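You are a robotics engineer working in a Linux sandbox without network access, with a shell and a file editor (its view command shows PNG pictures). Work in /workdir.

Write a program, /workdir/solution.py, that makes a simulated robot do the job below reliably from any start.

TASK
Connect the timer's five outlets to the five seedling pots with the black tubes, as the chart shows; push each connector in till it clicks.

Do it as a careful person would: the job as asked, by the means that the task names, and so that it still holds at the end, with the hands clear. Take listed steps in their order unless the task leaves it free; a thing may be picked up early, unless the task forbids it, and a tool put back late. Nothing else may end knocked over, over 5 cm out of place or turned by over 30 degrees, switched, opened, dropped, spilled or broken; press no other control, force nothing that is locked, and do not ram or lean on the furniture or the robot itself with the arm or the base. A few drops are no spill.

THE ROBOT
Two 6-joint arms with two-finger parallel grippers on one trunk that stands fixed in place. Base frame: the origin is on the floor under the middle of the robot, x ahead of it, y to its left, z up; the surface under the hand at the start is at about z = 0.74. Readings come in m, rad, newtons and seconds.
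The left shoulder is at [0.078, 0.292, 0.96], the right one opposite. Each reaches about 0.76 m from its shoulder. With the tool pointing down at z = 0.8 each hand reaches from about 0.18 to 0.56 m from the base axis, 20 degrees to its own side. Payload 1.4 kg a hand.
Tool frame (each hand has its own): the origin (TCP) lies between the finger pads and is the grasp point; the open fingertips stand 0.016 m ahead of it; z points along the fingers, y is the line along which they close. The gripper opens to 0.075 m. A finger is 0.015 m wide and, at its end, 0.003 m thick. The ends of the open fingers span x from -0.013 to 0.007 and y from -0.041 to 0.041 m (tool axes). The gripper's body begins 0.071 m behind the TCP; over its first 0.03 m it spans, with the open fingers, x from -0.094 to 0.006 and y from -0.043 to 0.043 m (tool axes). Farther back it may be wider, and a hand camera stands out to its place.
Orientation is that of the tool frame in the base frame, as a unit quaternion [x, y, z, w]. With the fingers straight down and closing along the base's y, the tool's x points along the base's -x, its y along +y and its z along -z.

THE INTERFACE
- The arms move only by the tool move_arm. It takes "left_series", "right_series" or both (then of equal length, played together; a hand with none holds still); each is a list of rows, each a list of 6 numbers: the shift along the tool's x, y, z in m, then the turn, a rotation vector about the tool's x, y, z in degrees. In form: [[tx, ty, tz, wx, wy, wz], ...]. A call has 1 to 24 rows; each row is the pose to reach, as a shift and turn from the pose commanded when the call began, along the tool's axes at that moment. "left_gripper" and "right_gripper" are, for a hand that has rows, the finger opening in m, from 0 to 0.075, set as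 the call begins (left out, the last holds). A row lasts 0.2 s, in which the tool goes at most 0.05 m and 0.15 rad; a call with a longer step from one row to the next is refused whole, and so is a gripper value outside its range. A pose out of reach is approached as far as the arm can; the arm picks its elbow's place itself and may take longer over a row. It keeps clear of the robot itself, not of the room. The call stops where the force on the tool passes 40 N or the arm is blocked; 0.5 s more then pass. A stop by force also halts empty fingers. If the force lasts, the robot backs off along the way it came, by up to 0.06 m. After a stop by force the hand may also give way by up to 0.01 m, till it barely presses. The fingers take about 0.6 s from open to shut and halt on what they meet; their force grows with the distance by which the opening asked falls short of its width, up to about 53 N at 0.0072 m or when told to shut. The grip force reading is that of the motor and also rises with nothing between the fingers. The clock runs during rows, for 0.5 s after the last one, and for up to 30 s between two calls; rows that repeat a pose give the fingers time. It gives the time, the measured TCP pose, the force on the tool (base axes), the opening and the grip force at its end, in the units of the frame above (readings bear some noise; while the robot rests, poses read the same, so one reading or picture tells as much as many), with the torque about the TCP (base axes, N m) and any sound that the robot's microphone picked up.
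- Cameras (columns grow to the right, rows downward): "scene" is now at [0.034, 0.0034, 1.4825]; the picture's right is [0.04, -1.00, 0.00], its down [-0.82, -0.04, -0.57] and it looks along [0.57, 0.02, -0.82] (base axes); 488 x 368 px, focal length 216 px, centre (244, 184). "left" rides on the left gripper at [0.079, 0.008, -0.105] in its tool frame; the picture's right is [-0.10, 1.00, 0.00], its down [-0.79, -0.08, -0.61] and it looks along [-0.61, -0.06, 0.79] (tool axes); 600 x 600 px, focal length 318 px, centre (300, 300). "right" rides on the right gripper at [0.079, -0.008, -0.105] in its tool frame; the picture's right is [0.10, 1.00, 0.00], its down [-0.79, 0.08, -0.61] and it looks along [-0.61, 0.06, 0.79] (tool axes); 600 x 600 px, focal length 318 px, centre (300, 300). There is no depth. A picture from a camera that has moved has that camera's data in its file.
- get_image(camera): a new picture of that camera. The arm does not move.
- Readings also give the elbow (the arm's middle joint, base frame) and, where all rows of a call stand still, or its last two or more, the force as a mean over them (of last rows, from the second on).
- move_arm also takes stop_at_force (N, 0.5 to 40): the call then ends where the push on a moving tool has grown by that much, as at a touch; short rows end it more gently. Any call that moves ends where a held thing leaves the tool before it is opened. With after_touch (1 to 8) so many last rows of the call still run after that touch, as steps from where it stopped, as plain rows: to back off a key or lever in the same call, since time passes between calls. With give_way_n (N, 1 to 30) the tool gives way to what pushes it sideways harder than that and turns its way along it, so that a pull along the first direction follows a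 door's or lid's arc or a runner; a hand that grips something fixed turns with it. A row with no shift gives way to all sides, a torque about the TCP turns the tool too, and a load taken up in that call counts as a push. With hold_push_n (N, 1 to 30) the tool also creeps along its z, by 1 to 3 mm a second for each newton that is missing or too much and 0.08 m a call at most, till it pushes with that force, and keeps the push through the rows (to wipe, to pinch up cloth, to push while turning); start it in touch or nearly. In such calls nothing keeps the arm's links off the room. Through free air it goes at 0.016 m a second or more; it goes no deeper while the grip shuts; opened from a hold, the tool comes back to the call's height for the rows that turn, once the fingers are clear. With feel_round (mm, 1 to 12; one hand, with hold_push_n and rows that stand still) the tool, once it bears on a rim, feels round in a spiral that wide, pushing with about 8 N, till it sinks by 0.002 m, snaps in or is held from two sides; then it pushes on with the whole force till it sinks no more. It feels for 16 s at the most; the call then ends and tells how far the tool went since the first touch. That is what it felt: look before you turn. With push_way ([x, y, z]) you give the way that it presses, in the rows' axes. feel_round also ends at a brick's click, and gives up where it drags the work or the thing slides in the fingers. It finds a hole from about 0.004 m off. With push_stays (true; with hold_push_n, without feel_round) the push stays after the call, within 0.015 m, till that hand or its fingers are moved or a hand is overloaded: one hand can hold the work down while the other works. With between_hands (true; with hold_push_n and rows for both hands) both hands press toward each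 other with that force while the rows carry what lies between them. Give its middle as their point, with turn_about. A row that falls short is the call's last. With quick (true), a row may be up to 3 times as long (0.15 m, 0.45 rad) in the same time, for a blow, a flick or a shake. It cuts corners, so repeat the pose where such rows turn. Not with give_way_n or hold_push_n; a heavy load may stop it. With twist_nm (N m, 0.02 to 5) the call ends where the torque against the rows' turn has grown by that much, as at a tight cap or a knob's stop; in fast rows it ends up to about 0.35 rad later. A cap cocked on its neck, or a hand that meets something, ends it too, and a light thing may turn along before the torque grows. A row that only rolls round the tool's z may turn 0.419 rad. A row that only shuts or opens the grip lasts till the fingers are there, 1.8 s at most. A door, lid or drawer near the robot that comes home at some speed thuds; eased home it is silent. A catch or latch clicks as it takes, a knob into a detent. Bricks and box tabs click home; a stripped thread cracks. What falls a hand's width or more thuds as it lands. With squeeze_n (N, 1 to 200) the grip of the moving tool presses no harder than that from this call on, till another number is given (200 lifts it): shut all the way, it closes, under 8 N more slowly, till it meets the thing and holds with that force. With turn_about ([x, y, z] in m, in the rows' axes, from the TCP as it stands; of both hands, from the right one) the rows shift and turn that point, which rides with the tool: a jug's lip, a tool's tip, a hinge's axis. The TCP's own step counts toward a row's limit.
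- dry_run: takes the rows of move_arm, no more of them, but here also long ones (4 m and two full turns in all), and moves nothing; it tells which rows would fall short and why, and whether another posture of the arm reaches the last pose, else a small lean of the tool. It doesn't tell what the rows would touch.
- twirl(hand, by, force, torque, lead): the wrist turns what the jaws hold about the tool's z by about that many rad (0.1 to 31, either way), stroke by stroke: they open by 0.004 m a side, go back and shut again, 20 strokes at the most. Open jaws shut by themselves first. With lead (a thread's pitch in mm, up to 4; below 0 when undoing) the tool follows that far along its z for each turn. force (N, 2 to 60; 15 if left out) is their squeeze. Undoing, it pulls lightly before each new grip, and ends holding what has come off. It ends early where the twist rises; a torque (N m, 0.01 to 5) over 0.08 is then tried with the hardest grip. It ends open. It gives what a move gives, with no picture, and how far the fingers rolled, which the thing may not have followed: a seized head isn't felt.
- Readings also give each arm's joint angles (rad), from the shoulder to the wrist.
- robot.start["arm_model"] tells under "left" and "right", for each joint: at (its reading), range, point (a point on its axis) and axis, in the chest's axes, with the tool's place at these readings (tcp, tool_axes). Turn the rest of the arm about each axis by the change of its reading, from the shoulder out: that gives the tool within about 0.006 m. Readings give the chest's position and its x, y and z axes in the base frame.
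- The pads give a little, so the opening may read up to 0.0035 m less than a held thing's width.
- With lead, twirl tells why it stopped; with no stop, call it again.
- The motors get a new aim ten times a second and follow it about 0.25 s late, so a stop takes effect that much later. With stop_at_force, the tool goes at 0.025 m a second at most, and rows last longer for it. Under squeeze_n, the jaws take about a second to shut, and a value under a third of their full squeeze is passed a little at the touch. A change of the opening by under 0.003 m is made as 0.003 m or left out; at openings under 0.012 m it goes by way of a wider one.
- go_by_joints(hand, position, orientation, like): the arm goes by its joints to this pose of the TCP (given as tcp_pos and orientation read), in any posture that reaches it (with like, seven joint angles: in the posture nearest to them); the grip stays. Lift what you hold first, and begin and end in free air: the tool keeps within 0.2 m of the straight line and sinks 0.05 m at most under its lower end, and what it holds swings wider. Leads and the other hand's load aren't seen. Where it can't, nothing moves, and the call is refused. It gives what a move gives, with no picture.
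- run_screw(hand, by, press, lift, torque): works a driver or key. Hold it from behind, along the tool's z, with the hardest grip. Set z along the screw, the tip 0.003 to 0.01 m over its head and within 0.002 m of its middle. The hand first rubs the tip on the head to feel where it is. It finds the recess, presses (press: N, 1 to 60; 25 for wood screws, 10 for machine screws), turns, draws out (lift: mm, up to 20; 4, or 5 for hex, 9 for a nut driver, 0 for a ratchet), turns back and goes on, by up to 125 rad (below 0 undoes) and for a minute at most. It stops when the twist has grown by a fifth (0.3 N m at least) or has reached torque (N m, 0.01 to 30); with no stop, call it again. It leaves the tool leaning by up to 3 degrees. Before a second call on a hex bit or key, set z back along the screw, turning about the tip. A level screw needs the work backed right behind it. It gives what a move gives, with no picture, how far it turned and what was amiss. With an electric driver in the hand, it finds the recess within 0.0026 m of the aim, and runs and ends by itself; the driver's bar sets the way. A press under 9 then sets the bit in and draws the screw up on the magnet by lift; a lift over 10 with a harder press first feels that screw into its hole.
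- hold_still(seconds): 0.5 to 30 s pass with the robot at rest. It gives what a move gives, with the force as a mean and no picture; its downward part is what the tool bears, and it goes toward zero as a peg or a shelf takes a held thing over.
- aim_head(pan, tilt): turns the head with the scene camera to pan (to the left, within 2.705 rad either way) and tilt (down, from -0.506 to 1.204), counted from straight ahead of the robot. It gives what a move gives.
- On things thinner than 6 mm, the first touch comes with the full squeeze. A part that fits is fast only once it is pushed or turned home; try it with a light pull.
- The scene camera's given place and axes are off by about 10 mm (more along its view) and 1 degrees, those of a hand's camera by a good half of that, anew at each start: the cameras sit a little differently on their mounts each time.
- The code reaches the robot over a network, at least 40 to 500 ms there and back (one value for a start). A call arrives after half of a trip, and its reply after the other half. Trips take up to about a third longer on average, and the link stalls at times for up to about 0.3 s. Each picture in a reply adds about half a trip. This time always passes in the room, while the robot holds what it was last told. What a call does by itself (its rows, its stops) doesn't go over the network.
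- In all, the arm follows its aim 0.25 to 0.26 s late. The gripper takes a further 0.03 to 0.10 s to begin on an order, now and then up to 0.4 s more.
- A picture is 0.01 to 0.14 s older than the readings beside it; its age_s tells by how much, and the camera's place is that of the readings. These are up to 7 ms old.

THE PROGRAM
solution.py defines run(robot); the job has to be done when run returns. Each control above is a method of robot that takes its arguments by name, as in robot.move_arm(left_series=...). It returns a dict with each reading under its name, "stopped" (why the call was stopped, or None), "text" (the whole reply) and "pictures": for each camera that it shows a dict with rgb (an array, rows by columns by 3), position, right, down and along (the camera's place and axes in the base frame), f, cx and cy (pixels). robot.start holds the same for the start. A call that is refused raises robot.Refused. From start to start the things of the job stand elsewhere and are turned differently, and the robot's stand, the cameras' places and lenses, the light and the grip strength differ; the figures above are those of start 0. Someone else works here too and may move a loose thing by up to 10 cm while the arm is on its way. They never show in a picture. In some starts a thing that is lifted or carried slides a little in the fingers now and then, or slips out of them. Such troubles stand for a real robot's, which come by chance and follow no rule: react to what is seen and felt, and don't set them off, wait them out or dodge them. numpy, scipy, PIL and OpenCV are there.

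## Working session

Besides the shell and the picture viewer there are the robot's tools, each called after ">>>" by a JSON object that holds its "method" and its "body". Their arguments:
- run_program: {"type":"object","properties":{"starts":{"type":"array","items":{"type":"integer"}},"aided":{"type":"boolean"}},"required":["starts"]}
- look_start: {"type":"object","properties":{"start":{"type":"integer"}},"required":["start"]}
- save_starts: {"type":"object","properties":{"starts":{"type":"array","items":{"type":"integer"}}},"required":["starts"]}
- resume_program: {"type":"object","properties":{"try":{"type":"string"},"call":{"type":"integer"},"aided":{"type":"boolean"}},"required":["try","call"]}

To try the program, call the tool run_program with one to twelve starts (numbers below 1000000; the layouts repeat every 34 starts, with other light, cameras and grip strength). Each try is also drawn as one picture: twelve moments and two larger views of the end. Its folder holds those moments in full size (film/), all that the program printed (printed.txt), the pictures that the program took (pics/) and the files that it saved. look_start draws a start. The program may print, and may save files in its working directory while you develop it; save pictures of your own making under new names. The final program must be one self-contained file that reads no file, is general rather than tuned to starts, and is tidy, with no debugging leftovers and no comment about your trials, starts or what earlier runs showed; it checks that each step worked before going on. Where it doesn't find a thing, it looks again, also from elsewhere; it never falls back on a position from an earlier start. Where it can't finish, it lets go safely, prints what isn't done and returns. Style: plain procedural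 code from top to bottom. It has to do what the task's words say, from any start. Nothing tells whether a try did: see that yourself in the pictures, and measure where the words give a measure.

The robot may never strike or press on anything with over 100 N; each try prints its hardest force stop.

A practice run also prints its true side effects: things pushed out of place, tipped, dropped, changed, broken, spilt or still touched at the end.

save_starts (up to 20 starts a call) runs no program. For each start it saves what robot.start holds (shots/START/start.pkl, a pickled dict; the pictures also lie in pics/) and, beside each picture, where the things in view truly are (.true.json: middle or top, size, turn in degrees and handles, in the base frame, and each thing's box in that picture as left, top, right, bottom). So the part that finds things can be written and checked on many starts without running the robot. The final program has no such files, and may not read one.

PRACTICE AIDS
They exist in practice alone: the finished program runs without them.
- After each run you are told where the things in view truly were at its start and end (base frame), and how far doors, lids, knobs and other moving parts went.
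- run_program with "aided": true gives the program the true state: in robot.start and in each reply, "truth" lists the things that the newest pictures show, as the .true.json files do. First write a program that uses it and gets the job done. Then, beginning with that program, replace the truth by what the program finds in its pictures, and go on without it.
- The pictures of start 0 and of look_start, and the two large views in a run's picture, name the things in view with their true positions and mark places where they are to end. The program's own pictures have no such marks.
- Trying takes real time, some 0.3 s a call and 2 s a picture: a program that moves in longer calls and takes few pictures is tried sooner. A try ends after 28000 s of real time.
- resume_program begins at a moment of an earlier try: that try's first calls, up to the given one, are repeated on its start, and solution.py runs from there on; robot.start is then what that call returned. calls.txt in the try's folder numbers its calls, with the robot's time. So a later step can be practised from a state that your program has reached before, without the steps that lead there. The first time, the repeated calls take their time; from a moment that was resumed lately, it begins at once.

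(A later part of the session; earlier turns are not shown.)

```bash
cd /workdir && sed -n 420,1020p solution.py | grep -n -E '^def |"""|#' | cut -c1-150
```

```text
7:def find_fingertips(views):
8:    """Pixels of the two open fingertips: the gripper is what stays dark in all of a hand's pictures."""
22:def calibrate_mount(job, views):
36:def find_board(job):
37:    """The rough place of outlet 3, from the green timer in the head camera's picture."""
51:# ---------------------------------------------------------------- seeing connectors
53:def classify(view):
54:    """Adds for each pixel how orange it is, how lit for its surround, and its weight: a dark one may be a tube."""
65:def connector_axes(yaw):
69:def silhouette(view, centre, axes, pixels):
70:    """Signed distance of pixels from a connector's outline."""
84:def fit_connector(view, centre, yaw):
85:    """Fit the outline of a connector that lies on the table to the picture, from a first guess."""
111:def find_root(view, centre, axes):
112:    """Where the black tube leaves a held connector's tail, as (y, z) from where it is expected, and how clearly."""
126:def sample(view, image, connector, stations, offsets):
127:    """The mean of a picture over a grid of places along and beside a connector."""
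133:def seated(job, view, hole):
134:    """The share of orange where a connector in this hole would be seen."""
143:def orange_bars(view, origin, shape, least, step=0.0015):
144:    """Places and directions of connector-sized orange bars on the table, the clearest first."""
158:def find_connectors(job, view, near=None):
159:    """The connectors that lie free in front of the board, or only those near an earlier sighting."""
191:def merge(sightings):
192:    """One entry for each connector, from the nearer and clearer view."""
200:# ---------------------------------------------------------------- reading the chart
202:def find_marks(face):
203:    """The chart's orange squares in an upright picture: two columns of five, or None."""
220:def chart_words(job, view):
221:    """Pictures of the words in the chart's five rows, cut to their ink; none if the view doesn't show them well."""
242:def label_strip(job, views, socket):
243:    """The label under a socket as each of the views shows it, one below the other."""
250:def likeness(word, strip):
251:    """How well a word from the chart, at the size that suits best, matches a label."""
258:def match_chart(job, chart, views):
259:    """The socket for each outlet, by matching the chart's words with the labels; None if that is in doubt."""
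270:def read_chart(job, views):
271:    """Read the chart in the views at hand, the highest first, and failing that in new ones."""
287:# ---------------------------------------------------------------- getting to know the place
289:def look_from(job, side, place, yaw, tilt, least=3):
290:    """Take a picture with the hand at a place given as (x, y from outlet 3, height over the floor)."""
296:def calibrate_hand(job, side):
297:    """Look at the board from several sides, and afresh from others if the views don't agree. Returns the views."""
310:def overhead(job, side, look):
311:    """The way to one of the places from which a hand looks down on its half of the table."""
317:def new_job(robot):
324:# ---------------------------------------------------------------- choosing what to do
326:def collides(job, position, axes, opening, margin=0.004):
327:    """Whether the gripper at this pose would touch the table, the board, a plugged connector or the robot's stand."""
339:def reaches(job, side, position, axes):
343:def grasp_pose(connector, grasp):
344:    """The fingertips stand on the table beside the connector, a little behind its middle."""
351:def hanging_pose(job, side, place, lift=0.0):
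352:    """The hand's pose from which the tube hangs over a place, with its lower end this far above the table."""
358:def attempts(job, place, radius):
359:    """The grasps that have been tried near a place."""
363:def find_grasp(job, connector, sides, styles):
364:    """The best of these ways of taking hold that one of the hands can make, and that has not often failed here."""
382:def hand_for(job, hole, toward):
383:    """The hand that plugs a hole: the one on this side (1 left, -1 right), unless it has to stretch its elbow."""
390:def plan_lines(job, sockets):
391:    """The lines in their order: inner sockets before outer ones, and first those whose outlet needs the far hand."""
400:def nearer_hand(connector):
401:    """The hand on the side to which a connector points."""
405:def guess_mates(job, tubes):
406:    """Pair the free connectors as the ends of so many nearly straight tubes. A lone one's mate is out of sight."""
423:def endangered(job, connector):
424:    """The far end of a tube that could be pushed off the table when this connector's tube is drawn out, if any.
428:    """
444:def choose_end(job, lines):
445:    """The connector with which to start one of these lines, and the grasp for it.
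450:    """
470:def new_spot(job, centre, yaw):
471:    """A place for a connector on the table, at a cost for what lay there at the last survey."""
479:def choose_landing(job, side, outlet, way):
480:    """Where the lower end of the hanging tube will lie once the upper one is in an outlet.
484:    """
497:def choose_spot(job, side, taker, pivot, length, longest):
498:    """A clear place for the held connector, with its tube drawn out from a pivot, where the taker's hand can get it.
501:    """
522:def likeliest_mate(job, line):
523:    """The free connector that lies near where a line's loose end is expected and was not there before, if any."""
532:# ---------------------------------------------------------------- taking hold
534:def holding(job, side):
535:    """Whether a hand still has the connector that it took."""
542:def make_room(job, side, place):
543:    """Move the other hand outward if it is over the place where this hand is to work."""
551:def still_plugged(job, hole):
552:    """Whether a connector is seen in a hole. A finger may have hidden it from above, so a hand looks closely too."""
561:def survey(job, look):
562:    """Look down on the table with both hands: which connectors are still plugged in, and which lie free."""
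563:    for _ in range(2):  # a second time if the arms got in each other's way
582:def pick(job, connector, grasp):
583:    """Close in on a connector with the hand's camera and shut the fingers on it. Returns it as last seen, or None."""
```

>>> {"method": "run_program", "body": {"starts": [415,417,420,423,427,431,433,434,435,438,439,441], "aided": false}}

```text
start 415: the program ran to its end; ended at 859 s after 499 calls; force stops 0; side effects: none; picture: runs/048_start415/film.png
truly, at the start (base frame, m): drip tube middle [0.321, -0.15, 0.745]; tube connector middle [0.226, 0.082, 0.733], turned 29.0 degrees; tube connector middle [0.381, -0.396, 0.746], turned -168.0 degrees; drip tube middle [0.304, -0.056, 0.743]; tube connector middle [0.283, 0.197, 0.746], turned 8.0 degrees; tube connector middle [0.332, -0.308, 0.746], turned -172.0 degrees; drip tube middle [0.399, -0.113, 0.745]; tube connector middle [0.382, 0.139, 0.746], turned 1.0 degrees; tube connector middle [0.424, -0.366, 0.746], turned -174.0 degrees; drip tube middle [0.401, 0.021, 0.743]; tube connector middle [0.397, 0.272, 0.746], turned 5.0 degrees; tube connector middle [0.445, -0.223, 0.746], turned -156.0 degrees; drip tube middle [0.453, -0.125, 0.743]; tube connector middle [0.441, 0.129, 0.746], turned 2.0 degrees; tube connector middle [0.463, -0.379, 0.746], turned -178.0 degrees
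truly, at the end (base frame, m): drip tube middle [0.375, -0.076, 0.764]; tube connector middle [0.492, -0.175, 0.808], turned -90.0 degrees; tube connector middle [0.492, 0.062, 0.776], turned -90.0 degrees; drip tube middle [0.368, 0.142, 0.771]; tube connector middle [0.492, 0.026, 0.776], turned -92.0 degrees; tube connector middle [0.492, 0.24, 0.808], turned -90.0 degrees; drip tube middle [0.374, -0.223, 0.771]; tube connector middle [0.492, -0.082, 0.776], turned -90.0 degrees; drip tube middle [0.369, 0.068, 0.767]; tube connector middle [0.492, -0.046, 0.776], turned -90.0 degrees; tube connector middle [0.492, 0.155, 0.808], turned -90.0 degrees; drip tube middle [0.374, -0.145, 0.765]; tube connector middle [0.492, -0.26, 0.808], turned -90.0 degrees; tube connector middle [0.492, -0.01, 0.776], turned -91.0 degrees; brown sampler box right lid wing middle [0.349, 0.611, 0.741], turned to 0.0 degrees (shut 90.0, open 0.0); brown sampler box lid flap middle [0.445, 0.513, 0.741], turned to -0.0 degrees (shut 90.0, open 0.0)
truly, parts that move: brown sampler box right lid wing turns from 90 (shut) to 0 (open) degrees: 0 at the start, 0 to 0 on the way, 0 at the end; brown sampler box lid flap turns from 90 (shut) to 0 (open) degrees: 0 at the start, 0 to 0 on the way, -0 at the end; brown sampler box lid turns from 90 (shut) to 0 (open) degrees: 0 at the start, 0 to 0 on the way, -0 at the end; brown sampler box right back ear turns from 90 (shut) to 0 (open) degrees: 0 at the start, 0 to 0 on the way, 0 at the end; brown sampler box left lid wing turns from 90 (shut) to 0 (open) degrees: 0 at the start, 0 to 0 on the way, 0 at the end; brown sampler box back wall turns from 90 (shut) to 0 (open) degrees: -0 at the start, -0 to -0 on the way, 0 at the end
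All five outlets are connected as the chart shows.

start 417: the program ran to its end; ended at 1012 s after 514 calls; force stops 0; side effects: none; picture: runs/048_start417/film.png
truly, at the start (base frame, m): drip tube middle [0.245, -0.108, 0.743]; tube connector middle [0.245, 0.146, 0.746], turned 1.0 degrees; tube connector middle [0.242, -0.362, 0.746], turned 179.0 degrees; drip tube middle [0.28, -0.081, 0.746]; tube connector middle [0.259, 0.171, 0.746], turned -3.0 degrees; tube connector middle [0.29, -0.334, 0.746], turned 174.0 degrees; drip tube middle [0.287, -0.055, 0.743]; tube connector middle [0.305, 0.197, 0.746], turned 2.0 degrees; tube connector middle [0.277, -0.307, 0.746], turned -173.0 degrees; drip tube middle [0.358, 0.061, 0.743]; tube connector middle [0.368, 0.315, 0.746], turned -2.0 degrees; tube connector middle [0.349, -0.193, 0.746], turned 178.0 degrees; drip tube middle [0.378, -0.081, 0.743]; tube connector middle [0.411, 0.171, 0.746], turned -8.0 degrees; tube connector middle [0.344, -0.333, 0.746], turned 172.0 degrees; brown sampler box lid flap middle [0.395, 0.513, 0.741], turned to 0.0 degrees (shut 90.0, open 0.0)
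truly, at the end (base frame, m): drip tube middle [0.325, -0.076, 0.765]; tube connector middle [0.442, -0.175, 0.808], turned -90.0 degrees; tube connector middle [0.442, 0.062, 0.776], turned -90.0 degrees; drip tube middle [0.324, -0.145, 0.767]; tube connector middle [0.442, -0.26, 0.808], turned -90.0 degrees; tube connector middle [0.442, -0.01, 0.776], turned -89.0 degrees; drip tube middle [0.325, -0.223, 0.769]; tube connector middle [0.442, -0.345, 0.808], turned -90.0 degrees; tube connector middle [0.442, -0.082, 0.776], turned -90.0 degrees; drip tube middle [0.32, 0.068, 0.765]; tube connector middle [0.442, -0.046, 0.776], turned -90.0 degrees; tube connector middle [0.442, 0.155, 0.808], turned -90.0 degrees; drip tube middle [0.32, 0.151, 0.768]; tube connector middle [0.442, 0.24, 0.808], turned -90.0 degrees; tube connector middle [0.442, 0.026, 0.775], turned -91.0 degrees; brown sampler box lid flap middle [0.395, 0.513, 0.741], turned to -0.0 degrees (shut 90.0, open 0.0)
truly, parts that move: brown sampler box lid flap turns from 90 (shut) to 0 (open) degrees: 0 at the start, 0 to 0 on the way, -0 at the end; brown sampler box right lid wing turns from 90 (shut) to 0 (open) degrees: 0 at the start, 0 to 0 on the way, 0 at the end; brown sampler box back wall turns from 90 (shut) to 0 (open) degrees: -0 at the start, -0 to -0 on the way, -0 at the end
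All five outlets are connected as the chart shows.

start 420: the program ran to its end; ended at 1027 s after 543 calls; force stops 0; side effects: none; picture: runs/048_start420/film.png
truly, at the start (base frame, m): drip tube middle [0.31, 0.041, 0.743]; tube connector middle [0.307, 0.294, 0.746], turned -2.0 degrees; tube connector middle [0.319, -0.213, 0.746], turned 180.0 degrees; drip tube middle [0.366, 0.187, 0.745]; tube connector middle [0.338, 0.438, 0.746], turned 0.0 degrees; tube connector middle [0.452, -0.046, 0.753], turned -145.0 degrees; drip tube middle [0.425, 0.193, 0.746]; tube connector middle [0.461, 0.444, 0.746], turned -1.0 degrees; tube connector middle [0.373, -0.055, 0.746], turned 166.0 degrees; drip tube middle [0.408, 0.182, 0.746]; tube connector middle [0.394, 0.436, 0.746], turned -1.0 degrees; tube connector middle [0.448, -0.069, 0.746], turned -172.0 degrees; drip tube middle [0.429, 0.054, 0.743]; tube connector middle [0.462, 0.303, 0.746], turned 3.0 degrees; tube connector middle [0.391, -0.195, 0.746], turned 178.0 degrees
truly, at the end (base frame, m): drip tube middle [0.368, 0.295, 0.771]; tube connector middle [0.492, 0.176, 0.776], turned -90.0 degrees; tube connector middle [0.492, 0.39, 0.808], turned -90.0 degrees; drip tube middle [0.369, 0.221, 0.766]; tube connector middle [0.492, 0.104, 0.776], turned -90.0 degrees; tube connector middle [0.492, 0.305, 0.808], turned -90.0 degrees; drip tube middle [0.376, 0.075, 0.763]; tube connector middle [0.492, 0.212, 0.776], turned -89.0 degrees; tube connector middle [0.492, -0.025, 0.807], turned -91.0 degrees; drip tube middle [0.374, -0.074, 0.772]; tube connector middle [0.492, 0.068, 0.776], turned -89.0 degrees; tube connector middle [0.492, -0.195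, 0.808], turned -90.0 degrees; drip tube middle [0.374, 0.003, 0.766]; tube connector middle [0.492, 0.14, 0.776], turned -89.0 degrees; tube connector middle [0.492, -0.11, 0.808], turned -90.0 degrees; brown sampler box lid flap middle [0.445, 0.663, 0.741], turned to -0.0 degrees (shut 90.0, open 0.0)
truly, parts that move: brown sampler box lid flap turns from 90 (shut) to 0 (open) degrees: 0 at the start, 0 to 0 on the way, -0 at the end; brown sampler box lid turns from 90 (shut) to 0 (open) degrees: 0 at the start, 0 to 0 on the way, 0 at the end
All five outlets are connected as the chart shows.

start 423: the program ran to its end; ended at 1114 s after 593 calls; force stops 0; side effects: none; picture: runs/048_start423/film.png
truly, at the start (base frame, m): drip tube middle [0.252, 0.014, 0.743]; tube connector middle [0.254, 0.268, 0.746], turned -1.0 degrees; tube connector middle [0.249, -0.24, 0.746], turned 179.0 degrees; drip tube middle [0.333, 0.078, 0.743]; tube connector middle [0.323, 0.332, 0.746], turned 2.0 degrees; tube connector middle [0.343, -0.175, 0.746], turned -178.0 degrees; drip tube middle [0.302, -0.096, 0.744]; tube connector middle [0.353, 0.153, 0.747], turned -16.0 degrees; tube connector middle [0.264, -0.347, 0.746], turned 172.0 degrees; drip tube middle [0.403, 0.019, 0.743]; tube connector middle [0.43, 0.272, 0.746], turned -7.0 degrees; tube connector middle [0.376, -0.233, 0.746], turned 174.0 degrees; drip tube middle [0.428, -0.077, 0.743]; tube connector middle [0.436, 0.177, 0.746], turned -6.0 degrees; tube connector middle [0.428, -0.331, 0.746], turned -180.0 degrees; brown sampler box lid flap middle [0.395, 0.513, 0.741], turned to 0.0 degrees (shut 90.0, open 0.0)
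truly, at the end (base frame, m): drip tube middle [0.326, -0.075, 0.769]; tube connector middle [0.442, 0.062, 0.776], turned -92.0 degrees; tube connector middle [0.442, -0.175, 0.808], turned -90.0 degrees; drip tube middle [0.327, -0.228, 0.769]; tube connector middle [0.442, -0.082, 0.776], turned -90.0 degrees; drip tube middle [0.327, -0.157, 0.765]; tube connector middle [0.442, -0.26, 0.808], turned -90.0 degrees; tube connector middle [0.442, -0.01, 0.775], turned -90.0 degrees; drip tube middle [0.318, 0.139, 0.77]; tube connector middle [0.442, 0.026, 0.776], turned -91.0 degrees; tube connector middle [0.442, 0.24, 0.808], turned -90.0 degrees; drip tube middle [0.319, 0.06, 0.764]; tube connector middle [0.442, -0.046, 0.775], turned -90.0 degrees; tube connector middle [0.442, 0.155, 0.808], turned -91.0 degrees; brown sampler box lid flap middle [0.395, 0.513, 0.741], turned to -0.0 degrees (shut 90.0, open 0.0); brown sampler box right lid wing middle [0.299, 0.611, 0.741], turned to 0.0 degrees (shut 90.0, open 0.0)
truly, parts that move: brown sampler box lid flap turns from 90 (shut) to 0 (open) degrees: 0 at the start, 0 to 0 on the way, -0 at the end; brown sampler box right lid wing turns from 90 (shut) to 0 (open) degrees: 0 at the start, 0 to 0 on the way, 0 at the end; brown sampler box lid turns from 90 (shut) to 0 (open) degrees: 0 at the start, 0 to 0 on the way, 0 at the end; brown sampler box right back ear turns from 90 (shut) to 0 (open) degrees: 0 at the start, 0 to 0 on the way, 0 at the end; brown sampler box left lid wing turns from 90 (shut) to 0 (open) degrees: 0 at the start, 0 to 0 on the way, 0 at the end; brown sampler box back wall turns from 90 (shut) to 0 (open) degrees: -0 at the start, -0 to -0 on the way, -0 at the end;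 brown sampler box left back ear turns from 90 (shut) to 0 (open) degrees: 0 at the start, 0 to 0 on the way, 0 at the end; brown sampler box right side turns from 90 (shut) to 0 (open) degrees: 0 at the start, 0 to 0 on the way, 0 at the end
The tube of outlet 1 has come out at one end.
The tube of outlet 1 has come out at one end.
A connector has slipped out of the right hand.
All five outlets are connected as the chart shows.

start 427: the program ran to its end; ended at 1274 s after 692 calls; force stops 0; side effects: none; picture: runs/048_start427/film.png
truly, at the start (base frame, m): drip tube middle [0.261, 0.013, 0.746]; tube connector middle [0.337, 0.25, 0.746], turned -28.0 degrees; tube connector middle [0.241, -0.238, 0.746], turned 179.0 degrees; drip tube middle [0.238, 0.084, 0.724]; tube connector middle [0.314, 0.305, 0.746], turned -5.0 degrees; tube connector middle [0.146, -0.043, 0.589], turned 138.0 degrees; drip tube middle [0.307, -0.123, 0.743]; tube connector middle [0.329, 0.131, 0.746], turned -3.0 degrees; tube connector middle [0.282, -0.375, 0.746], turned 175.0 degrees; drip tube middle [0.387, -0.141, 0.745]; tube connector middle [0.359, 0.111, 0.746], turned 4.0 degrees; tube connector middle [0.427, -0.392, 0.746], turned -171.0 degrees; drip tube middle [0.4, -0.056, 0.746]; tube connector middle [0.385, 0.197, 0.746], turned 14.0 degrees; tube connector middle [0.398, -0.309, 0.746], turned -177.0 degrees; brown sampler box lid flap middle [0.395, 0.513, 0.741], turned to 0.0 degrees (shut 90.0, open 0.0)
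truly, at the end (base frame, m): drip tube middle [0.426, 0.158, 0.787]; tube connector middle [0.373, -0.034, 0.774], turned -179.0 degrees; tube connector middle [0.403, 0.167, 0.754], turned 128.0 degrees; drip tube middle [0.363, 0.084, 0.76]; tube connector middle [0.44, -0.046, 0.775], turned -91.0 degrees; tube connector middle [0.442, 0.154, 0.808], turned -88.0 degrees; drip tube middle [0.323, -0.079, 0.767]; tube connector middle [0.442, -0.175, 0.808], turned -90.0 degrees; tube connector middle [0.44, 0.061, 0.776], turned -89.0 degrees; drip tube middle [0.321, -0.144, 0.769]; tube connector middle [0.442, -0.26, 0.808], turned -90.0 degrees; tube connector middle [0.44, -0.011, 0.775], turned -89.0 degrees; drip tube middle [0.383, 0.132, 0.771]; tube connector middle [0.44, 0.026, 0.775], turned -90.0 degrees; tube connector middle [0.442, 0.239, 0.809], turned -82.0 degrees; brown sampler box lid flap middle [0.395, 0.513, 0.741], turned to -0.0 degrees (shut 90.0, open 0.0)
truly, parts that move: brown sampler box lid flap turns from 90 (shut) to 0 (open) degrees: 0 at the start, 0 to 0 on the way, -0 at the end; brown sampler box right lid wing turns from 90 (shut) to 0 (open) degrees: 0 at the start, 0 to 0 on the way, 0 at the end; brown sampler box back wall turns from 90 (shut) to 0 (open) degrees: -0 at the start, -0 to -0 on the way, -0 at the end
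A connector has slipped out of the right hand.
Not finished: too many attempts have failed. Outlets not connected: [5]

start 431: the program ran to its end; ended at 755 s after 473 calls; force stops 0; side effects: none; picture: runs/048_start431/film.png
truly, at the start (base frame, m): drip tube middle [0.345, 0.04, 0.743]; tube connector middle [0.327, 0.293, 0.746], turned 2.0 degrees; tube connector middle [0.354, -0.213, 0.746], turned 177.0 degrees; drip tube middle [0.313, -0.079, 0.744]; tube connector middle [0.4, 0.143, 0.747], turned -41.0 degrees; tube connector middle [0.346, -0.319, 0.746], turned -159.0 degrees; drip tube middle [0.369, -0.102, 0.743]; tube connector middle [0.365, 0.153, 0.746], turned 1.0 degrees; tube connector middle [0.373, -0.356, 0.746], turned -179.0 degrees; drip tube middle [0.428, -0.14, 0.743]; tube connector middle [0.43, 0.114, 0.746], turned 0.0 degrees; tube connector middle [0.426, -0.394, 0.746], turned 180.0 degrees; drip tube middle [0.458, -0.066, 0.743]; tube connector middle [0.464, 0.188, 0.746], turned -1.0 degrees; tube connector middle [0.452, -0.32, 0.746], turned 179.0 degrees; brown sampler box lid flap middle [0.445, 0.513, 0.741], turned to 0.0 degrees (shut 90.0, open 0.0)
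truly, at the end (base frame, m): drip tube middle [0.368, 0.143, 0.771]; tube connector middle [0.492, 0.026, 0.776], turned -90.0 degrees; tube connector middle [0.492, 0.24, 0.808], turned -90.0 degrees; drip tube middle [0.373, -0.144, 0.768]; tube connector middle [0.492, -0.26, 0.808], turned -90.0 degrees; tube connector middle [0.492, -0.01, 0.776], turned -90.0 degrees; drip tube middle [0.374, -0.221, 0.772]; tube connector middle [0.492, -0.082, 0.776], turned -90.0 degrees; drip tube middle [0.375, -0.076, 0.766]; tube connector middle [0.492, -0.175, 0.808], turned -91.0 degrees; tube connector middle [0.492, 0.062, 0.776], turned -90.0 degrees; drip tube middle [0.37, 0.069, 0.764]; tube connector middle [0.492, -0.046, 0.776], turned -90.0 degrees; tube connector middle [0.492, 0.155, 0.808], turned -91.0 degrees; brown sampler box right lid wing middle [0.349, 0.611, 0.741], turned to 0.0 degrees (shut 90.0, open 0.0); brown sampler box lid flap middle [0.445, 0.513, 0.741], turned to -0.0 degrees (shut 90.0, open 0.0)
truly, parts that move: brown sampler box lid flap turns from 90 (shut) to 0 (open) degrees: 0 at the start, 0 to 0 on the way, -0 at the end; brown sampler box right lid wing turns from 90 (shut) to 0 (open) degrees: 0 at the start, 0 to 0 on the way, 0 at the end; brown sampler box lid turns from 90 (shut) to 0 (open) degrees: 0 at the start, 0 to 0 on the way, 0 at the end; brown sampler box right back ear turns from 90 (shut) to 0 (open) degrees: 0 at the start, 0 to 0 on the way, 0 at the end; brown sampler box left lid wing turns from 90 (shut) to 0 (open) degrees: 0 at the start, 0 to 0 on the way, 0 at the end; brown sampler box back wall turns from 90 (shut) to 0 (open) degrees: -0 at the start, -0 to -0 on the way, 0 at the end
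All five outlets are connected as the chart shows.

start 433: the program ran to its end; ended at 992 s after 587 calls; force stops 0; side effects: none; picture: runs/048_start433/film.png
truly, at the start (base frame, m): drip tube middle [0.228, -0.015, 0.743]; tube connector middle [0.22, 0.239, 0.746], turned 2.0 degrees; tube connector middle [0.237, -0.268, 0.746], turned -178.0 degrees; drip tube middle [0.302, 0.055, 0.743]; tube connector middle [0.319, 0.308, 0.746], turned -4.0 degrees; tube connector middle [0.284, -0.199, 0.746], turned 176.0 degrees; drip tube middle [0.32, -0.066, 0.743]; tube connector middle [0.333, 0.188, 0.746], turned -3.0 degrees; tube connector middle [0.307, -0.32, 0.746], turned 177.0 degrees; drip tube middle [0.389, 0.122, 0.743]; tube connector middle [0.414, 0.374, 0.746], turned -6.0 degrees; tube connector middle [0.364, -0.131, 0.746], turned 174.0 degrees; drip tube middle [0.408, -0.022, 0.743]; tube connector middle [0.425, 0.231, 0.746], turned -4.0 degrees; tube connector middle [0.392, -0.275, 0.746], turned 176.0 degrees
truly, at the end (base frame, m): drip tube middle [0.323, -0.094, 0.768]; tube connector middle [0.442, -0.21, 0.808], turned -90.0 degrees; tube connector middle [0.442, 0.039, 0.776], turned -89.0 degrees; drip tube middle [0.318, 0.192, 0.77]; tube connector middle [0.442, 0.076, 0.776], turned -90.0 degrees; tube connector middle [0.442, 0.29, 0.808], turned -90.0 degrees; drip tube middle [0.324, -0.171, 0.771]; tube connector middle [0.442, -0.295, 0.808], turned -90.0 degrees; tube connector middle [0.442, -0.032, 0.776], turned -90.0 degrees; drip tube middle [0.319, 0.116, 0.764]; tube connector middle [0.442, 0.004, 0.776], turned -90.0 degrees; tube connector middle [0.442, 0.205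, 0.808], turned -90.0 degrees; drip tube middle [0.324, -0.025, 0.765]; tube connector middle [0.442, 0.112, 0.776], turned -90.0 degrees; tube connector middle [0.442, -0.125, 0.808], turned -90.0 degrees; brown sampler box lid flap middle [0.395, 0.563, 0.741], turned to -0.0 degrees (shut 90.0, open 0.0)
truly, parts that move: brown sampler box lid flap turns from 90 (shut) to 0 (open) degrees: 0 at the start, 0 to 0 on the way, -0 at the end; brown sampler box right lid wing turns from 90 (shut) to 0 (open) degrees: 0 at the start, 0 to 0 on the way, 0 at the end; brown sampler box lid turns from 90 (shut) to 0 (open) degrees: 0 at the start, 0 to 0 on the way, 0 at the end; brown sampler box left lid wing turns from 90 (shut) to 0 (open) degrees: 0 at the start, 0 to 0 on the way, 0 at the end; brown sampler box right back ear turns from 90 (shut) to 0 (open) degrees: 0 at the start, 0 to 0 on the way, 0 at the end; brown sampler box back wall turns from 90 (shut) to 0 (open) degrees: -0 at the start, -0 to -0 on the way, 0 at the end
All five outlets are connected as the chart shows.

start 434: the program ran to its end; ended at 864 s after 494 calls; force stops 0; side effects: none; picture: runs/048_start434/film.png
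truly, at the start (base frame, m): drip tube middle [0.316, -0.035, 0.744]; tube connector middle [0.305, 0.218, 0.746], turned 4.0 degrees; tube connector middle [0.318, -0.289, 0.746], turned -177.0 degrees; drip tube middle [0.325, 0.032, 0.744]; tube connector middle [0.312, 0.285, 0.746], turned 3.0 degrees; tube connector middle [0.339, -0.22, 0.747], turned -172.0 degrees; drip tube middle [0.37, 0.004, 0.743]; tube connector middle [0.375, 0.258, 0.746], turned -1.0 degrees; tube connector middle [0.365, -0.25, 0.746], turned 179.0 degrees; drip tube middle [0.42, 0.052, 0.743]; tube connector middle [0.423, 0.306, 0.746], turned -1.0 degrees; tube connector middle [0.417, -0.202, 0.746], turned 179.0 degrees; drip tube middle [0.465, -0.032, 0.743]; tube connector middle [0.474, 0.221, 0.746], turned -2.0 degrees; tube connector middle [0.456, -0.286, 0.746], turned 178.0 degrees; brown sampler box lid flap middle [0.445, 0.563, 0.741], turned to 0.0 degrees (shut 90.0, open 0.0)
truly, at the end (base frame, m): drip tube middle [0.373, -0.093, 0.768]; tube connector middle [0.492, -0.21, 0.808], turned -90.0 degrees; tube connector middle [0.492, 0.04, 0.776], turned -90.0 degrees; drip tube middle [0.368, 0.117, 0.765]; tube connector middle [0.492, 0.004, 0.776], turned -90.0 degrees; tube connector middle [0.492, 0.205, 0.808], turned -90.0 degrees; drip tube middle [0.374, -0.171, 0.772]; tube connector middle [0.492, -0.295, 0.808], turned -90.0 degrees; tube connector middle [0.492, -0.032, 0.776], turned -90.0 degrees; drip tube middle [0.368, 0.191, 0.772]; tube connector middle [0.492, 0.076, 0.776], turned -90.0 degrees; tube connector middle [0.492, 0.29, 0.808], turned -90.0 degrees; drip tube middle [0.377, -0.03, 0.763]; tube connector middle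 [0.492, 0.112, 0.776], turned -90.0 degrees; tube connector middle [0.492, -0.125, 0.808], turned -90.0 degrees; brown sampler box lid flap middle [0.445, 0.563, 0.741], turned to -0.0 degrees (shut 90.0, open 0.0)
truly, parts that move: brown sampler box lid flap turns from 90 (shut) to 0 (open) degrees: 0 at the start, 0 to 0 on the way, -0 at the end; brown sampler box back wall turns from 90 (shut) to 0 (open) degrees: -0 at the start, -0 to -0 on the way, -0 at the end; brown sampler box lid turns from 90 (shut) to 0 (open) degrees: 0 at the start, 0 to 0 on the way, 0 at the end; brown sampler box right lid wing turns from 90 (shut) to 0 (open) degrees: 0 at the start, 0 to 0 on the way, 0 at the end
All five outlets are connected as the chart shows.

start 435: the program ran to its end; ended at 872 s after 493 calls; force stops 0; side effects: none; picture: runs/048_start435/film.png
truly, at the start (base frame, m): drip tube middle [0.361, 0.139, 0.743]; tube connector middle [0.386, 0.392, 0.746], turned -7.0 degrees; tube connector middle [0.341, -0.114, 0.746], turned 175.0 degrees; drip tube middle [0.429, -0.062, 0.744]; tube connector middle [0.369, 0.185, 0.746], turned 17.0 degrees; tube connector middle [0.474, -0.311, 0.746], turned -171.0 degrees; drip tube middle [0.43, 0.099, 0.743]; tube connector middle [0.42, 0.352, 0.746], turned 2.0 degrees; tube connector middle [0.42, -0.154, 0.746], turned 178.0 degrees; drip tube middle [0.51, 0.104, 0.744]; tube connector middle [0.534, 0.357, 0.746], turned -3.0 degrees; tube connector middle [0.493, -0.149, 0.746], turned 180.0 degrees; drip tube middle [0.507, -0.025, 0.743]; tube connector middle [0.496, 0.228, 0.746], turned 1.0 degrees; tube connector middle [0.515, -0.279, 0.746], turned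 -177.0 degrees
truly, at the end (base frame, m): drip tube middle [0.423, 0.032, 0.765]; tube connector middle [0.542, -0.075, 0.808], turned -90.0 degrees; drip tube middle [0.423, -0.043, 0.77]; tube connector middle [0.542, 0.09, 0.775], turned -91.0 degrees; tube connector middle [0.542, -0.16, 0.808], turned -90.0 degrees; drip tube middle [0.418, 0.241, 0.771]; tube connector middle [0.542, 0.126, 0.776], turned -90.0 degrees; tube connector middle [0.542, 0.34, 0.808], turned -90.0 degrees; drip tube middle [0.419, 0.168, 0.767]; tube connector middle [0.542, 0.054, 0.776], turned -90.0 degrees; tube connector middle [0.542, 0.255, 0.808], turned -90.0 degrees; drip tube middle [0.427, -0.126, 0.765]; tube connector middle [0.542, 0.018, 0.775], turned -91.0 degrees; brown sampler box lid flap middle [0.495, 0.614, 0.741], turned to -0.0 degrees (shut 90.0, open 0.0); brown sampler box right lid wing middle [0.399, 0.712, 0.741], turned to 0.0 degrees (shut 90.0, open 0.0); brown sampler box lid middle [0.495, 0.715, 0.741], turned to 0.0 degrees (shut 90.0, open 0.0)
truly, parts that move: brown sampler box lid flap turns from 90 (shut) to 0 (open) degrees: 0 at the start, 0 to 0 on the way, -0 at the end; brown sampler box right lid wing turns from 90 (shut) to 0 (open) degrees: 0 at the start, 0 to 0 on the way, 0 at the end; brown sampler box lid turns from 90 (shut) to 0 (open) degrees: 0 at the start, 0 to 0 on the way, 0 at the end; brown sampler box right back ear turns from 90 (shut) to 0 (open) degrees: 0 at the start, 0 to 0 on the way, 0 at the end
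All five outlets are connected as the chart shows.

start 438: the program ran to its end; ended at 745 s after 335 calls; force stops 0; side effects: drip tube5 a on the floor; drip tube5 b on the floor; picture: runs/048_start438/film.png
truly, at the start (base frame, m): drip tube middle [0.307, 0.057, 0.743]; tube connector middle [0.278, 0.309, 0.746], turned 7.0 degrees; tube connector middle [0.341, -0.195, 0.746], turned -174.0 degrees; drip tube middle [0.335, 0.145, 0.744]; tube connector middle [0.366, 0.396, 0.746], turned -5.0 degrees; tube connector middle [0.259, -0.093, 0.746], turned 147.0 degrees; drip tube middle [0.472, 0.189, 0.744]; tube connector middle [0.48, 0.442, 0.746], turned -4.0 degrees; tube connector middle [0.489, -0.063, 0.746], turned -168.0 degrees; drip tube middle [0.409, 0.192, 0.743]; tube connector middle [0.428, 0.445, 0.746], turned -4.0 degrees; tube connector middle [0.389, -0.062, 0.746], turned 176.0 degrees; drip tube middle [0.45, 0.035, 0.745]; tube connector middle [0.439, 0.287, 0.746], turned 8.0 degrees; tube connector middle [0.426, -0.217, 0.746], turned 174.0 degrees
truly, at the end (base frame, m): drip tube middle [0.368, 0.222, 0.767]; tube connector middle [0.49, 0.104, 0.776], turned -90.0 degrees; tube connector middle [0.492, 0.305, 0.807], turned -93.0 degrees; drip tube middle [0.372, 0.004, 0.768]; tube connector middle [0.49, 0.14, 0.775], turned -90.0 degrees; tube connector middle [0.492, -0.11, 0.808], turned -90.0 degrees; drip tube middle [0.367, 0.289, 0.77]; tube connector middle [0.491, 0.176, 0.776], turned -91.0 degrees; tube connector middle [0.492, 0.39, 0.807], turned -91.0 degrees; drip tube middle [0.372, 0.078, 0.764]; tube connector middle [0.49, 0.212, 0.776], turned -90.0 degrees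; tube connector middle [0.492, -0.025, 0.808], turned -90.0 degrees; drip tube middle [0.241, 0.373, 0.003]; brown sampler box lid flap middle [0.445, 0.663, 0.741], turned to -0.0 degrees (shut 90.0, open 0.0); brown sampler box right lid wing middle [0.349, 0.761, 0.741], turned to 0.0 degrees (shut 90.0, open 0.0); brown sampler box lid middle [0.445, 0.765, 0.741], turned to 0.0 degrees (shut 90.0, open 0.0)
truly, parts that move: brown sampler box lid flap turns from 90 (shut) to 0 (open) degrees: 0 at the start, 0 to 0 on the way, -0 at the end; brown sampler box right lid wing turns from 90 (shut) to 0 (open) degrees: 0 at the start, 0 to 0 on the way, 0 at the end; brown sampler box lid turns from 90 (shut) to 0 (open) degrees: 0 at the start, 0 to 0 on the way, 0 at the end
Not finished: no further connector could be found, grasped or pushed home. Outlets not connected: [5]

start 439: the program ran to its end; ended at 917 s after 483 calls; force stops 0; side effects: none; picture: runs/048_start439/film.png
truly, at the start (base frame, m): drip tube middle [0.25, -0.124, 0.743]; tube connector middle [0.261, 0.13, 0.746], turned -3.0 degrees; tube connector middle [0.238, -0.377, 0.746], turned 177.0 degrees; drip tube middle [0.28, -0.061, 0.743]; tube connector middle [0.27, 0.193, 0.746], turned 2.0 degrees; tube connector middle [0.29, -0.314, 0.746], turned -178.0 degrees; drip tube middle [0.372, 0.035, 0.746]; tube connector middle [0.407, 0.286, 0.746], turned -16.0 degrees; tube connector middle [0.325, -0.213, 0.746], turned 162.0 degrees; drip tube middle [0.363, -0.125, 0.745]; tube connector middle [0.39, 0.128, 0.746], turned -5.0 degrees; tube connector middle [0.329, -0.376, 0.746], turned 171.0 degrees; drip tube middle [0.431, -0.036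, 0.743]; tube connector middle [0.434, 0.218, 0.746], turned -1.0 degrees; tube connector middle [0.429, -0.29, 0.746], turned 179.0 degrees
truly, at the end (base frame, m): drip tube middle [0.325, -0.139, 0.769]; tube connector middle [0.442, -0.26, 0.808], turned -90.0 degrees; tube connector middle [0.442, -0.01, 0.776], turned -90.0 degrees; drip tube middle [0.324, -0.22, 0.772]; tube connector middle [0.442, -0.345, 0.808], turned -90.0 degrees; tube connector middle [0.442, -0.082, 0.775], turned -90.0 degrees; drip tube middle [0.319, 0.065, 0.764]; tube connector middle [0.442, -0.046, 0.776], turned -92.0 degrees; tube connector middle [0.442, 0.155, 0.808], turned -91.0 degrees; drip tube middle [0.319, 0.141, 0.768]; tube connector middle [0.442, 0.026, 0.775], turned -90.0 degrees; tube connector middle [0.442, 0.24, 0.808], turned -91.0 degrees; drip tube middle [0.326, -0.081, 0.767]; tube connector middle [0.442, -0.175, 0.808], turned -89.0 degrees; tube connector middle [0.442, 0.062, 0.776], turned -91.0 degrees; brown sampler box right lid wing middle [0.299, 0.611, 0.741], turned to 0.0 degrees (shut 90.0, open 0.0)
truly, parts that move: brown sampler box right lid wing turns from 90 (shut) to 0 (open) degrees: 0 at the start, 0 to 0 on the way, 0 at the end; brown sampler box lid flap turns from 90 (shut) to 0 (open) degrees: 0 at the start, 0 to 0 on the way, -0 at the end; brown sampler box lid turns from 90 (shut) to 0 (open) degrees: 0 at the start, 0 to 0 on the way, 0 at the end; brown sampler box right back ear turns from 90 (shut) to 0 (open) degrees: 0 at the start, 0 to 0 on the way, 0 at the end; brown sampler box left lid wing turns from 90 (shut) to 0 (open) degrees: 0 at the start, 0 to 0 on the way, 0 at the end; brown sampler box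 back wall turns from 90 (shut) to 0 (open) degrees: -0 at the start, -0 to -0 on the way, 0 at the end
All five outlets are connected as the chart shows.

start 441: the program ran to its end; ended at 1348 s after 602 calls; force stops 0; side effects: none; picture: runs/048_start441/film.png
truly, at the start (base frame, m): drip tube middle [0.344, 0.042, 0.743]; tube connector middle [0.344, 0.296, 0.746], turned 0.0 degrees; tube connector middle [0.345, -0.212, 0.746], turned -180.0 degrees; drip tube middle [0.509, 0.196, 0.776]; tube connector middle [0.499, 0.423, 0.746], turned -18.0 degrees; tube connector middle [0.657, 0.029, 0.81], turned -52.0 degrees; drip tube middle [0.444, 0.011, 0.743]; tube connector middle [0.434, 0.265, 0.746], turned 3.0 degrees; tube connector middle [0.454, -0.242, 0.746], turned -176.0 degrees; drip tube middle [0.423, 0.103, 0.744]; tube connector middle [0.4, 0.356, 0.746], turned 6.0 degrees; tube connector middle [0.428, -0.15, 0.747], turned 173.0 degrees; drip tube middle [0.495, 0.074, 0.743]; tube connector middle [0.498, -0.18, 0.746], turned -179.0 degrees
truly, at the end (base frame, m): drip tube middle [0.424, -0.067, 0.773]; tube connector middle [0.542, 0.068, 0.776], turned -90.0 degrees; tube connector middle [0.542, -0.194, 0.808], turned -92.0 degrees; drip tube middle [0.425, 0.075, 0.766]; tube connector middle [0.542, 0.212, 0.776], turned -89.0 degrees; tube connector middle [0.542, -0.025, 0.808], turned -92.0 degrees; drip tube middle [0.419, 0.22, 0.767]; tube connector middle [0.542, 0.104, 0.776], turned -90.0 degrees; tube connector middle [0.542, 0.305, 0.808], turned -91.0 degrees; drip tube middle [0.418, 0.291, 0.772]; tube connector middle [0.542, 0.176, 0.776], turned -90.0 degrees; tube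 connector middle [0.542, 0.39, 0.808], turned -90.0 degrees; drip tube middle [0.423, 0.004, 0.767]; tube connector middle [0.542, 0.14, 0.776], turned -90.0 degrees; tube connector middle [0.542, -0.11, 0.808], turned -91.0 degrees; brown sampler box lid flap middle [0.495, 0.663, 0.741], turned to -0.0 degrees (shut 90.0, open 0.0)
truly, parts that move: brown sampler box lid flap turns from 90 (shut) to 0 (open) degrees: 0 at the start, 0 to 0 on the way, -0 at the end; brown sampler box right lid wing turns from 90 (shut) to 0 (open) degrees: 0 at the start, 0 to 0 on the way, 0 at the end; brown sampler box lid turns from 90 (shut) to 0 (open) degrees: 0 at the start, 0 to 0 on the way, 0 at the end; brown sampler box right back ear turns from 90 (shut) to 0 (open) degrees: 0 at the start, 0 to 0 on the way, 0 at the end
A connector has slipped out of the left hand.
A connector has slipped out of the left hand.
All five outlets are connected as the chart shows.
```

```bash
cd /workdir; ls runs/048_start438/film runs/048_start427/film | tr '\n' ' '; echo; ls runs/048_start438/pics | grep png | tr '\n' ' '; echo; head -c 600 runs/048_start438/calls.txt; cat dev/vw.py
```

```text
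runs/048_start427/film: 00_0s.png 01_35s.png 02_97s.png 03_141s.png 04_204s.png 05_315s.png 06_440s.png 07_672s.png 08_787s.png 09_922s.png 10_1139s.png 11_1274s.png  runs/048_start438/film: 00_0s.png 01_25s.png 02_65s.png 03_93s.png 04_125s.png 05_183s.png 06_230s.png 07_325s.png 08_404s.png 09_500s.png 10_690s.png 11_745s.png 
000_left.png 000_right.png 000_scene.png 003_scene.png 005_left.png 008_left.png 010_left.png 013_left.png 015_left.png 019_right.png 022_right.png 024_right.png 027_right.png 029_right.png 033_left.png 034_right.png 038_left.png 055_left.png 056_right.png 059_left.png 069_left.png 080_left.png 097_left.png 099_right.png 101_right.png 110_right.png 117_right.png 119_right.png 134_left.png 135_right.png 138_left.png 147_left.png 149_right.png 168_left.png 184_left.png 185_right.png 187_right.png 196_right.png 201_right.png 203_right.png 217_left.png 218_right.png 220_left.png 229_left.png 237_left.png 250_left.png 251_right.png 253_left.png 261_left.png 267_left.png 281_left.png 282_right.png 284_left.png 293_left.png 299_left.png 314_left.png 315_right.png 318_left.png 326_left.png 331_left.png 341_left.png 348_left.png 368_left.png 369_right.png 371_left.png 372_right.png 375_left.png 376_right.png 378_left.png 379_right.png 381_left.png 382_right.png 
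1 2.6 s move_arm
2 4.2 s aim_head
3 4.7 s get_image
4 7.5 s move_arm
5 8.0 s get_image
6 10.4 s move_arm
7 10.9 s get_image
8 14.0 s move_arm
9 14.4 s get_image
10 17.8 s move_arm
11 18.3 s get_image
12 21.4 s move_arm
13 21.9 s get_image
14 25.0 s move_arm
15 28.9 s move_arm
16 29.4 s get_image
17 31.9 s move_arm
18 32.4 s get_image
19 35.7 s move_arm
20 36.1 s get_image
21 39.3 s move_arm
22 39.8 s get_image
23 42.8 s move_arm
24 43.2 s get_image
25 47.8 s move_arm
26 52.2 s move_arm
27 52.7 s get_image
28 53.6 s get_image
29 60.0 s move_arm
30 60.5 s get_image
31 63.0 s move_arm
32 64.2 s mimport sys; sys.path.insert(0,'/workdir/dev')
from draw import *
import glob
def top(run,calls,scale=0.0012):
    """Mosaic of both overhead views rectified on the table."""
    out=None
    for c in calls:
        v,cal,cov,rd=pickle.load(open('/workdir/runs/%s/view%04d.pkl'%(run,c),'rb')); v.rgb=v.rgb.astype(np.float32); v=S.placed(v,cal)
        n=(int(0.42/scale),int(1.2/scale))
        im=S.rectify(v,v.rgb,np.r_[cal[0]+0.08,cal[1]+0.56,0.75],-S.FORWARD*scale,-S.LEFT*scale,n)
        if out is None: out=im
        else: out[:,int(0.6/scale):]=im[:,int(0.6/scale):]
    out=np.clip(out*1.2,0,255).astype(np.uint8); cv2.putText(out,'%s %d'%(run,calls[0]),(5,15),0,0.5,(255,255,0)); return out
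def item(run,a):
    have=sorted(int(f[-8:-4]) for f in glob.glob('/workdir/runs/%s/view*.pkl'%run))
    if a[0]=='s':   # survey just before this call
        c=max(c for c in have if c<=int(a[1:]) and c-1 in have); return top(run,[c-1,c],0.0016)
    c=max(c for c in have if c<=int(a)); v=pickle.load(open('/workdir/runs/%s/view%04d.pkl'%(run,c),'rb'))[0]
    im=np.ascontiguousarray(v.rgb[::-1,::-1][150:]); cv2.putText(im,str(c),(5,15),0,0.5,(255,255,0)); return im
if __name__=='__main__':
    ims=[]
    for a in sys.argv[1:]:
        if '_' in a: run=a
        else: ims.append(item(run,a))
    sheet(ims,2)
```

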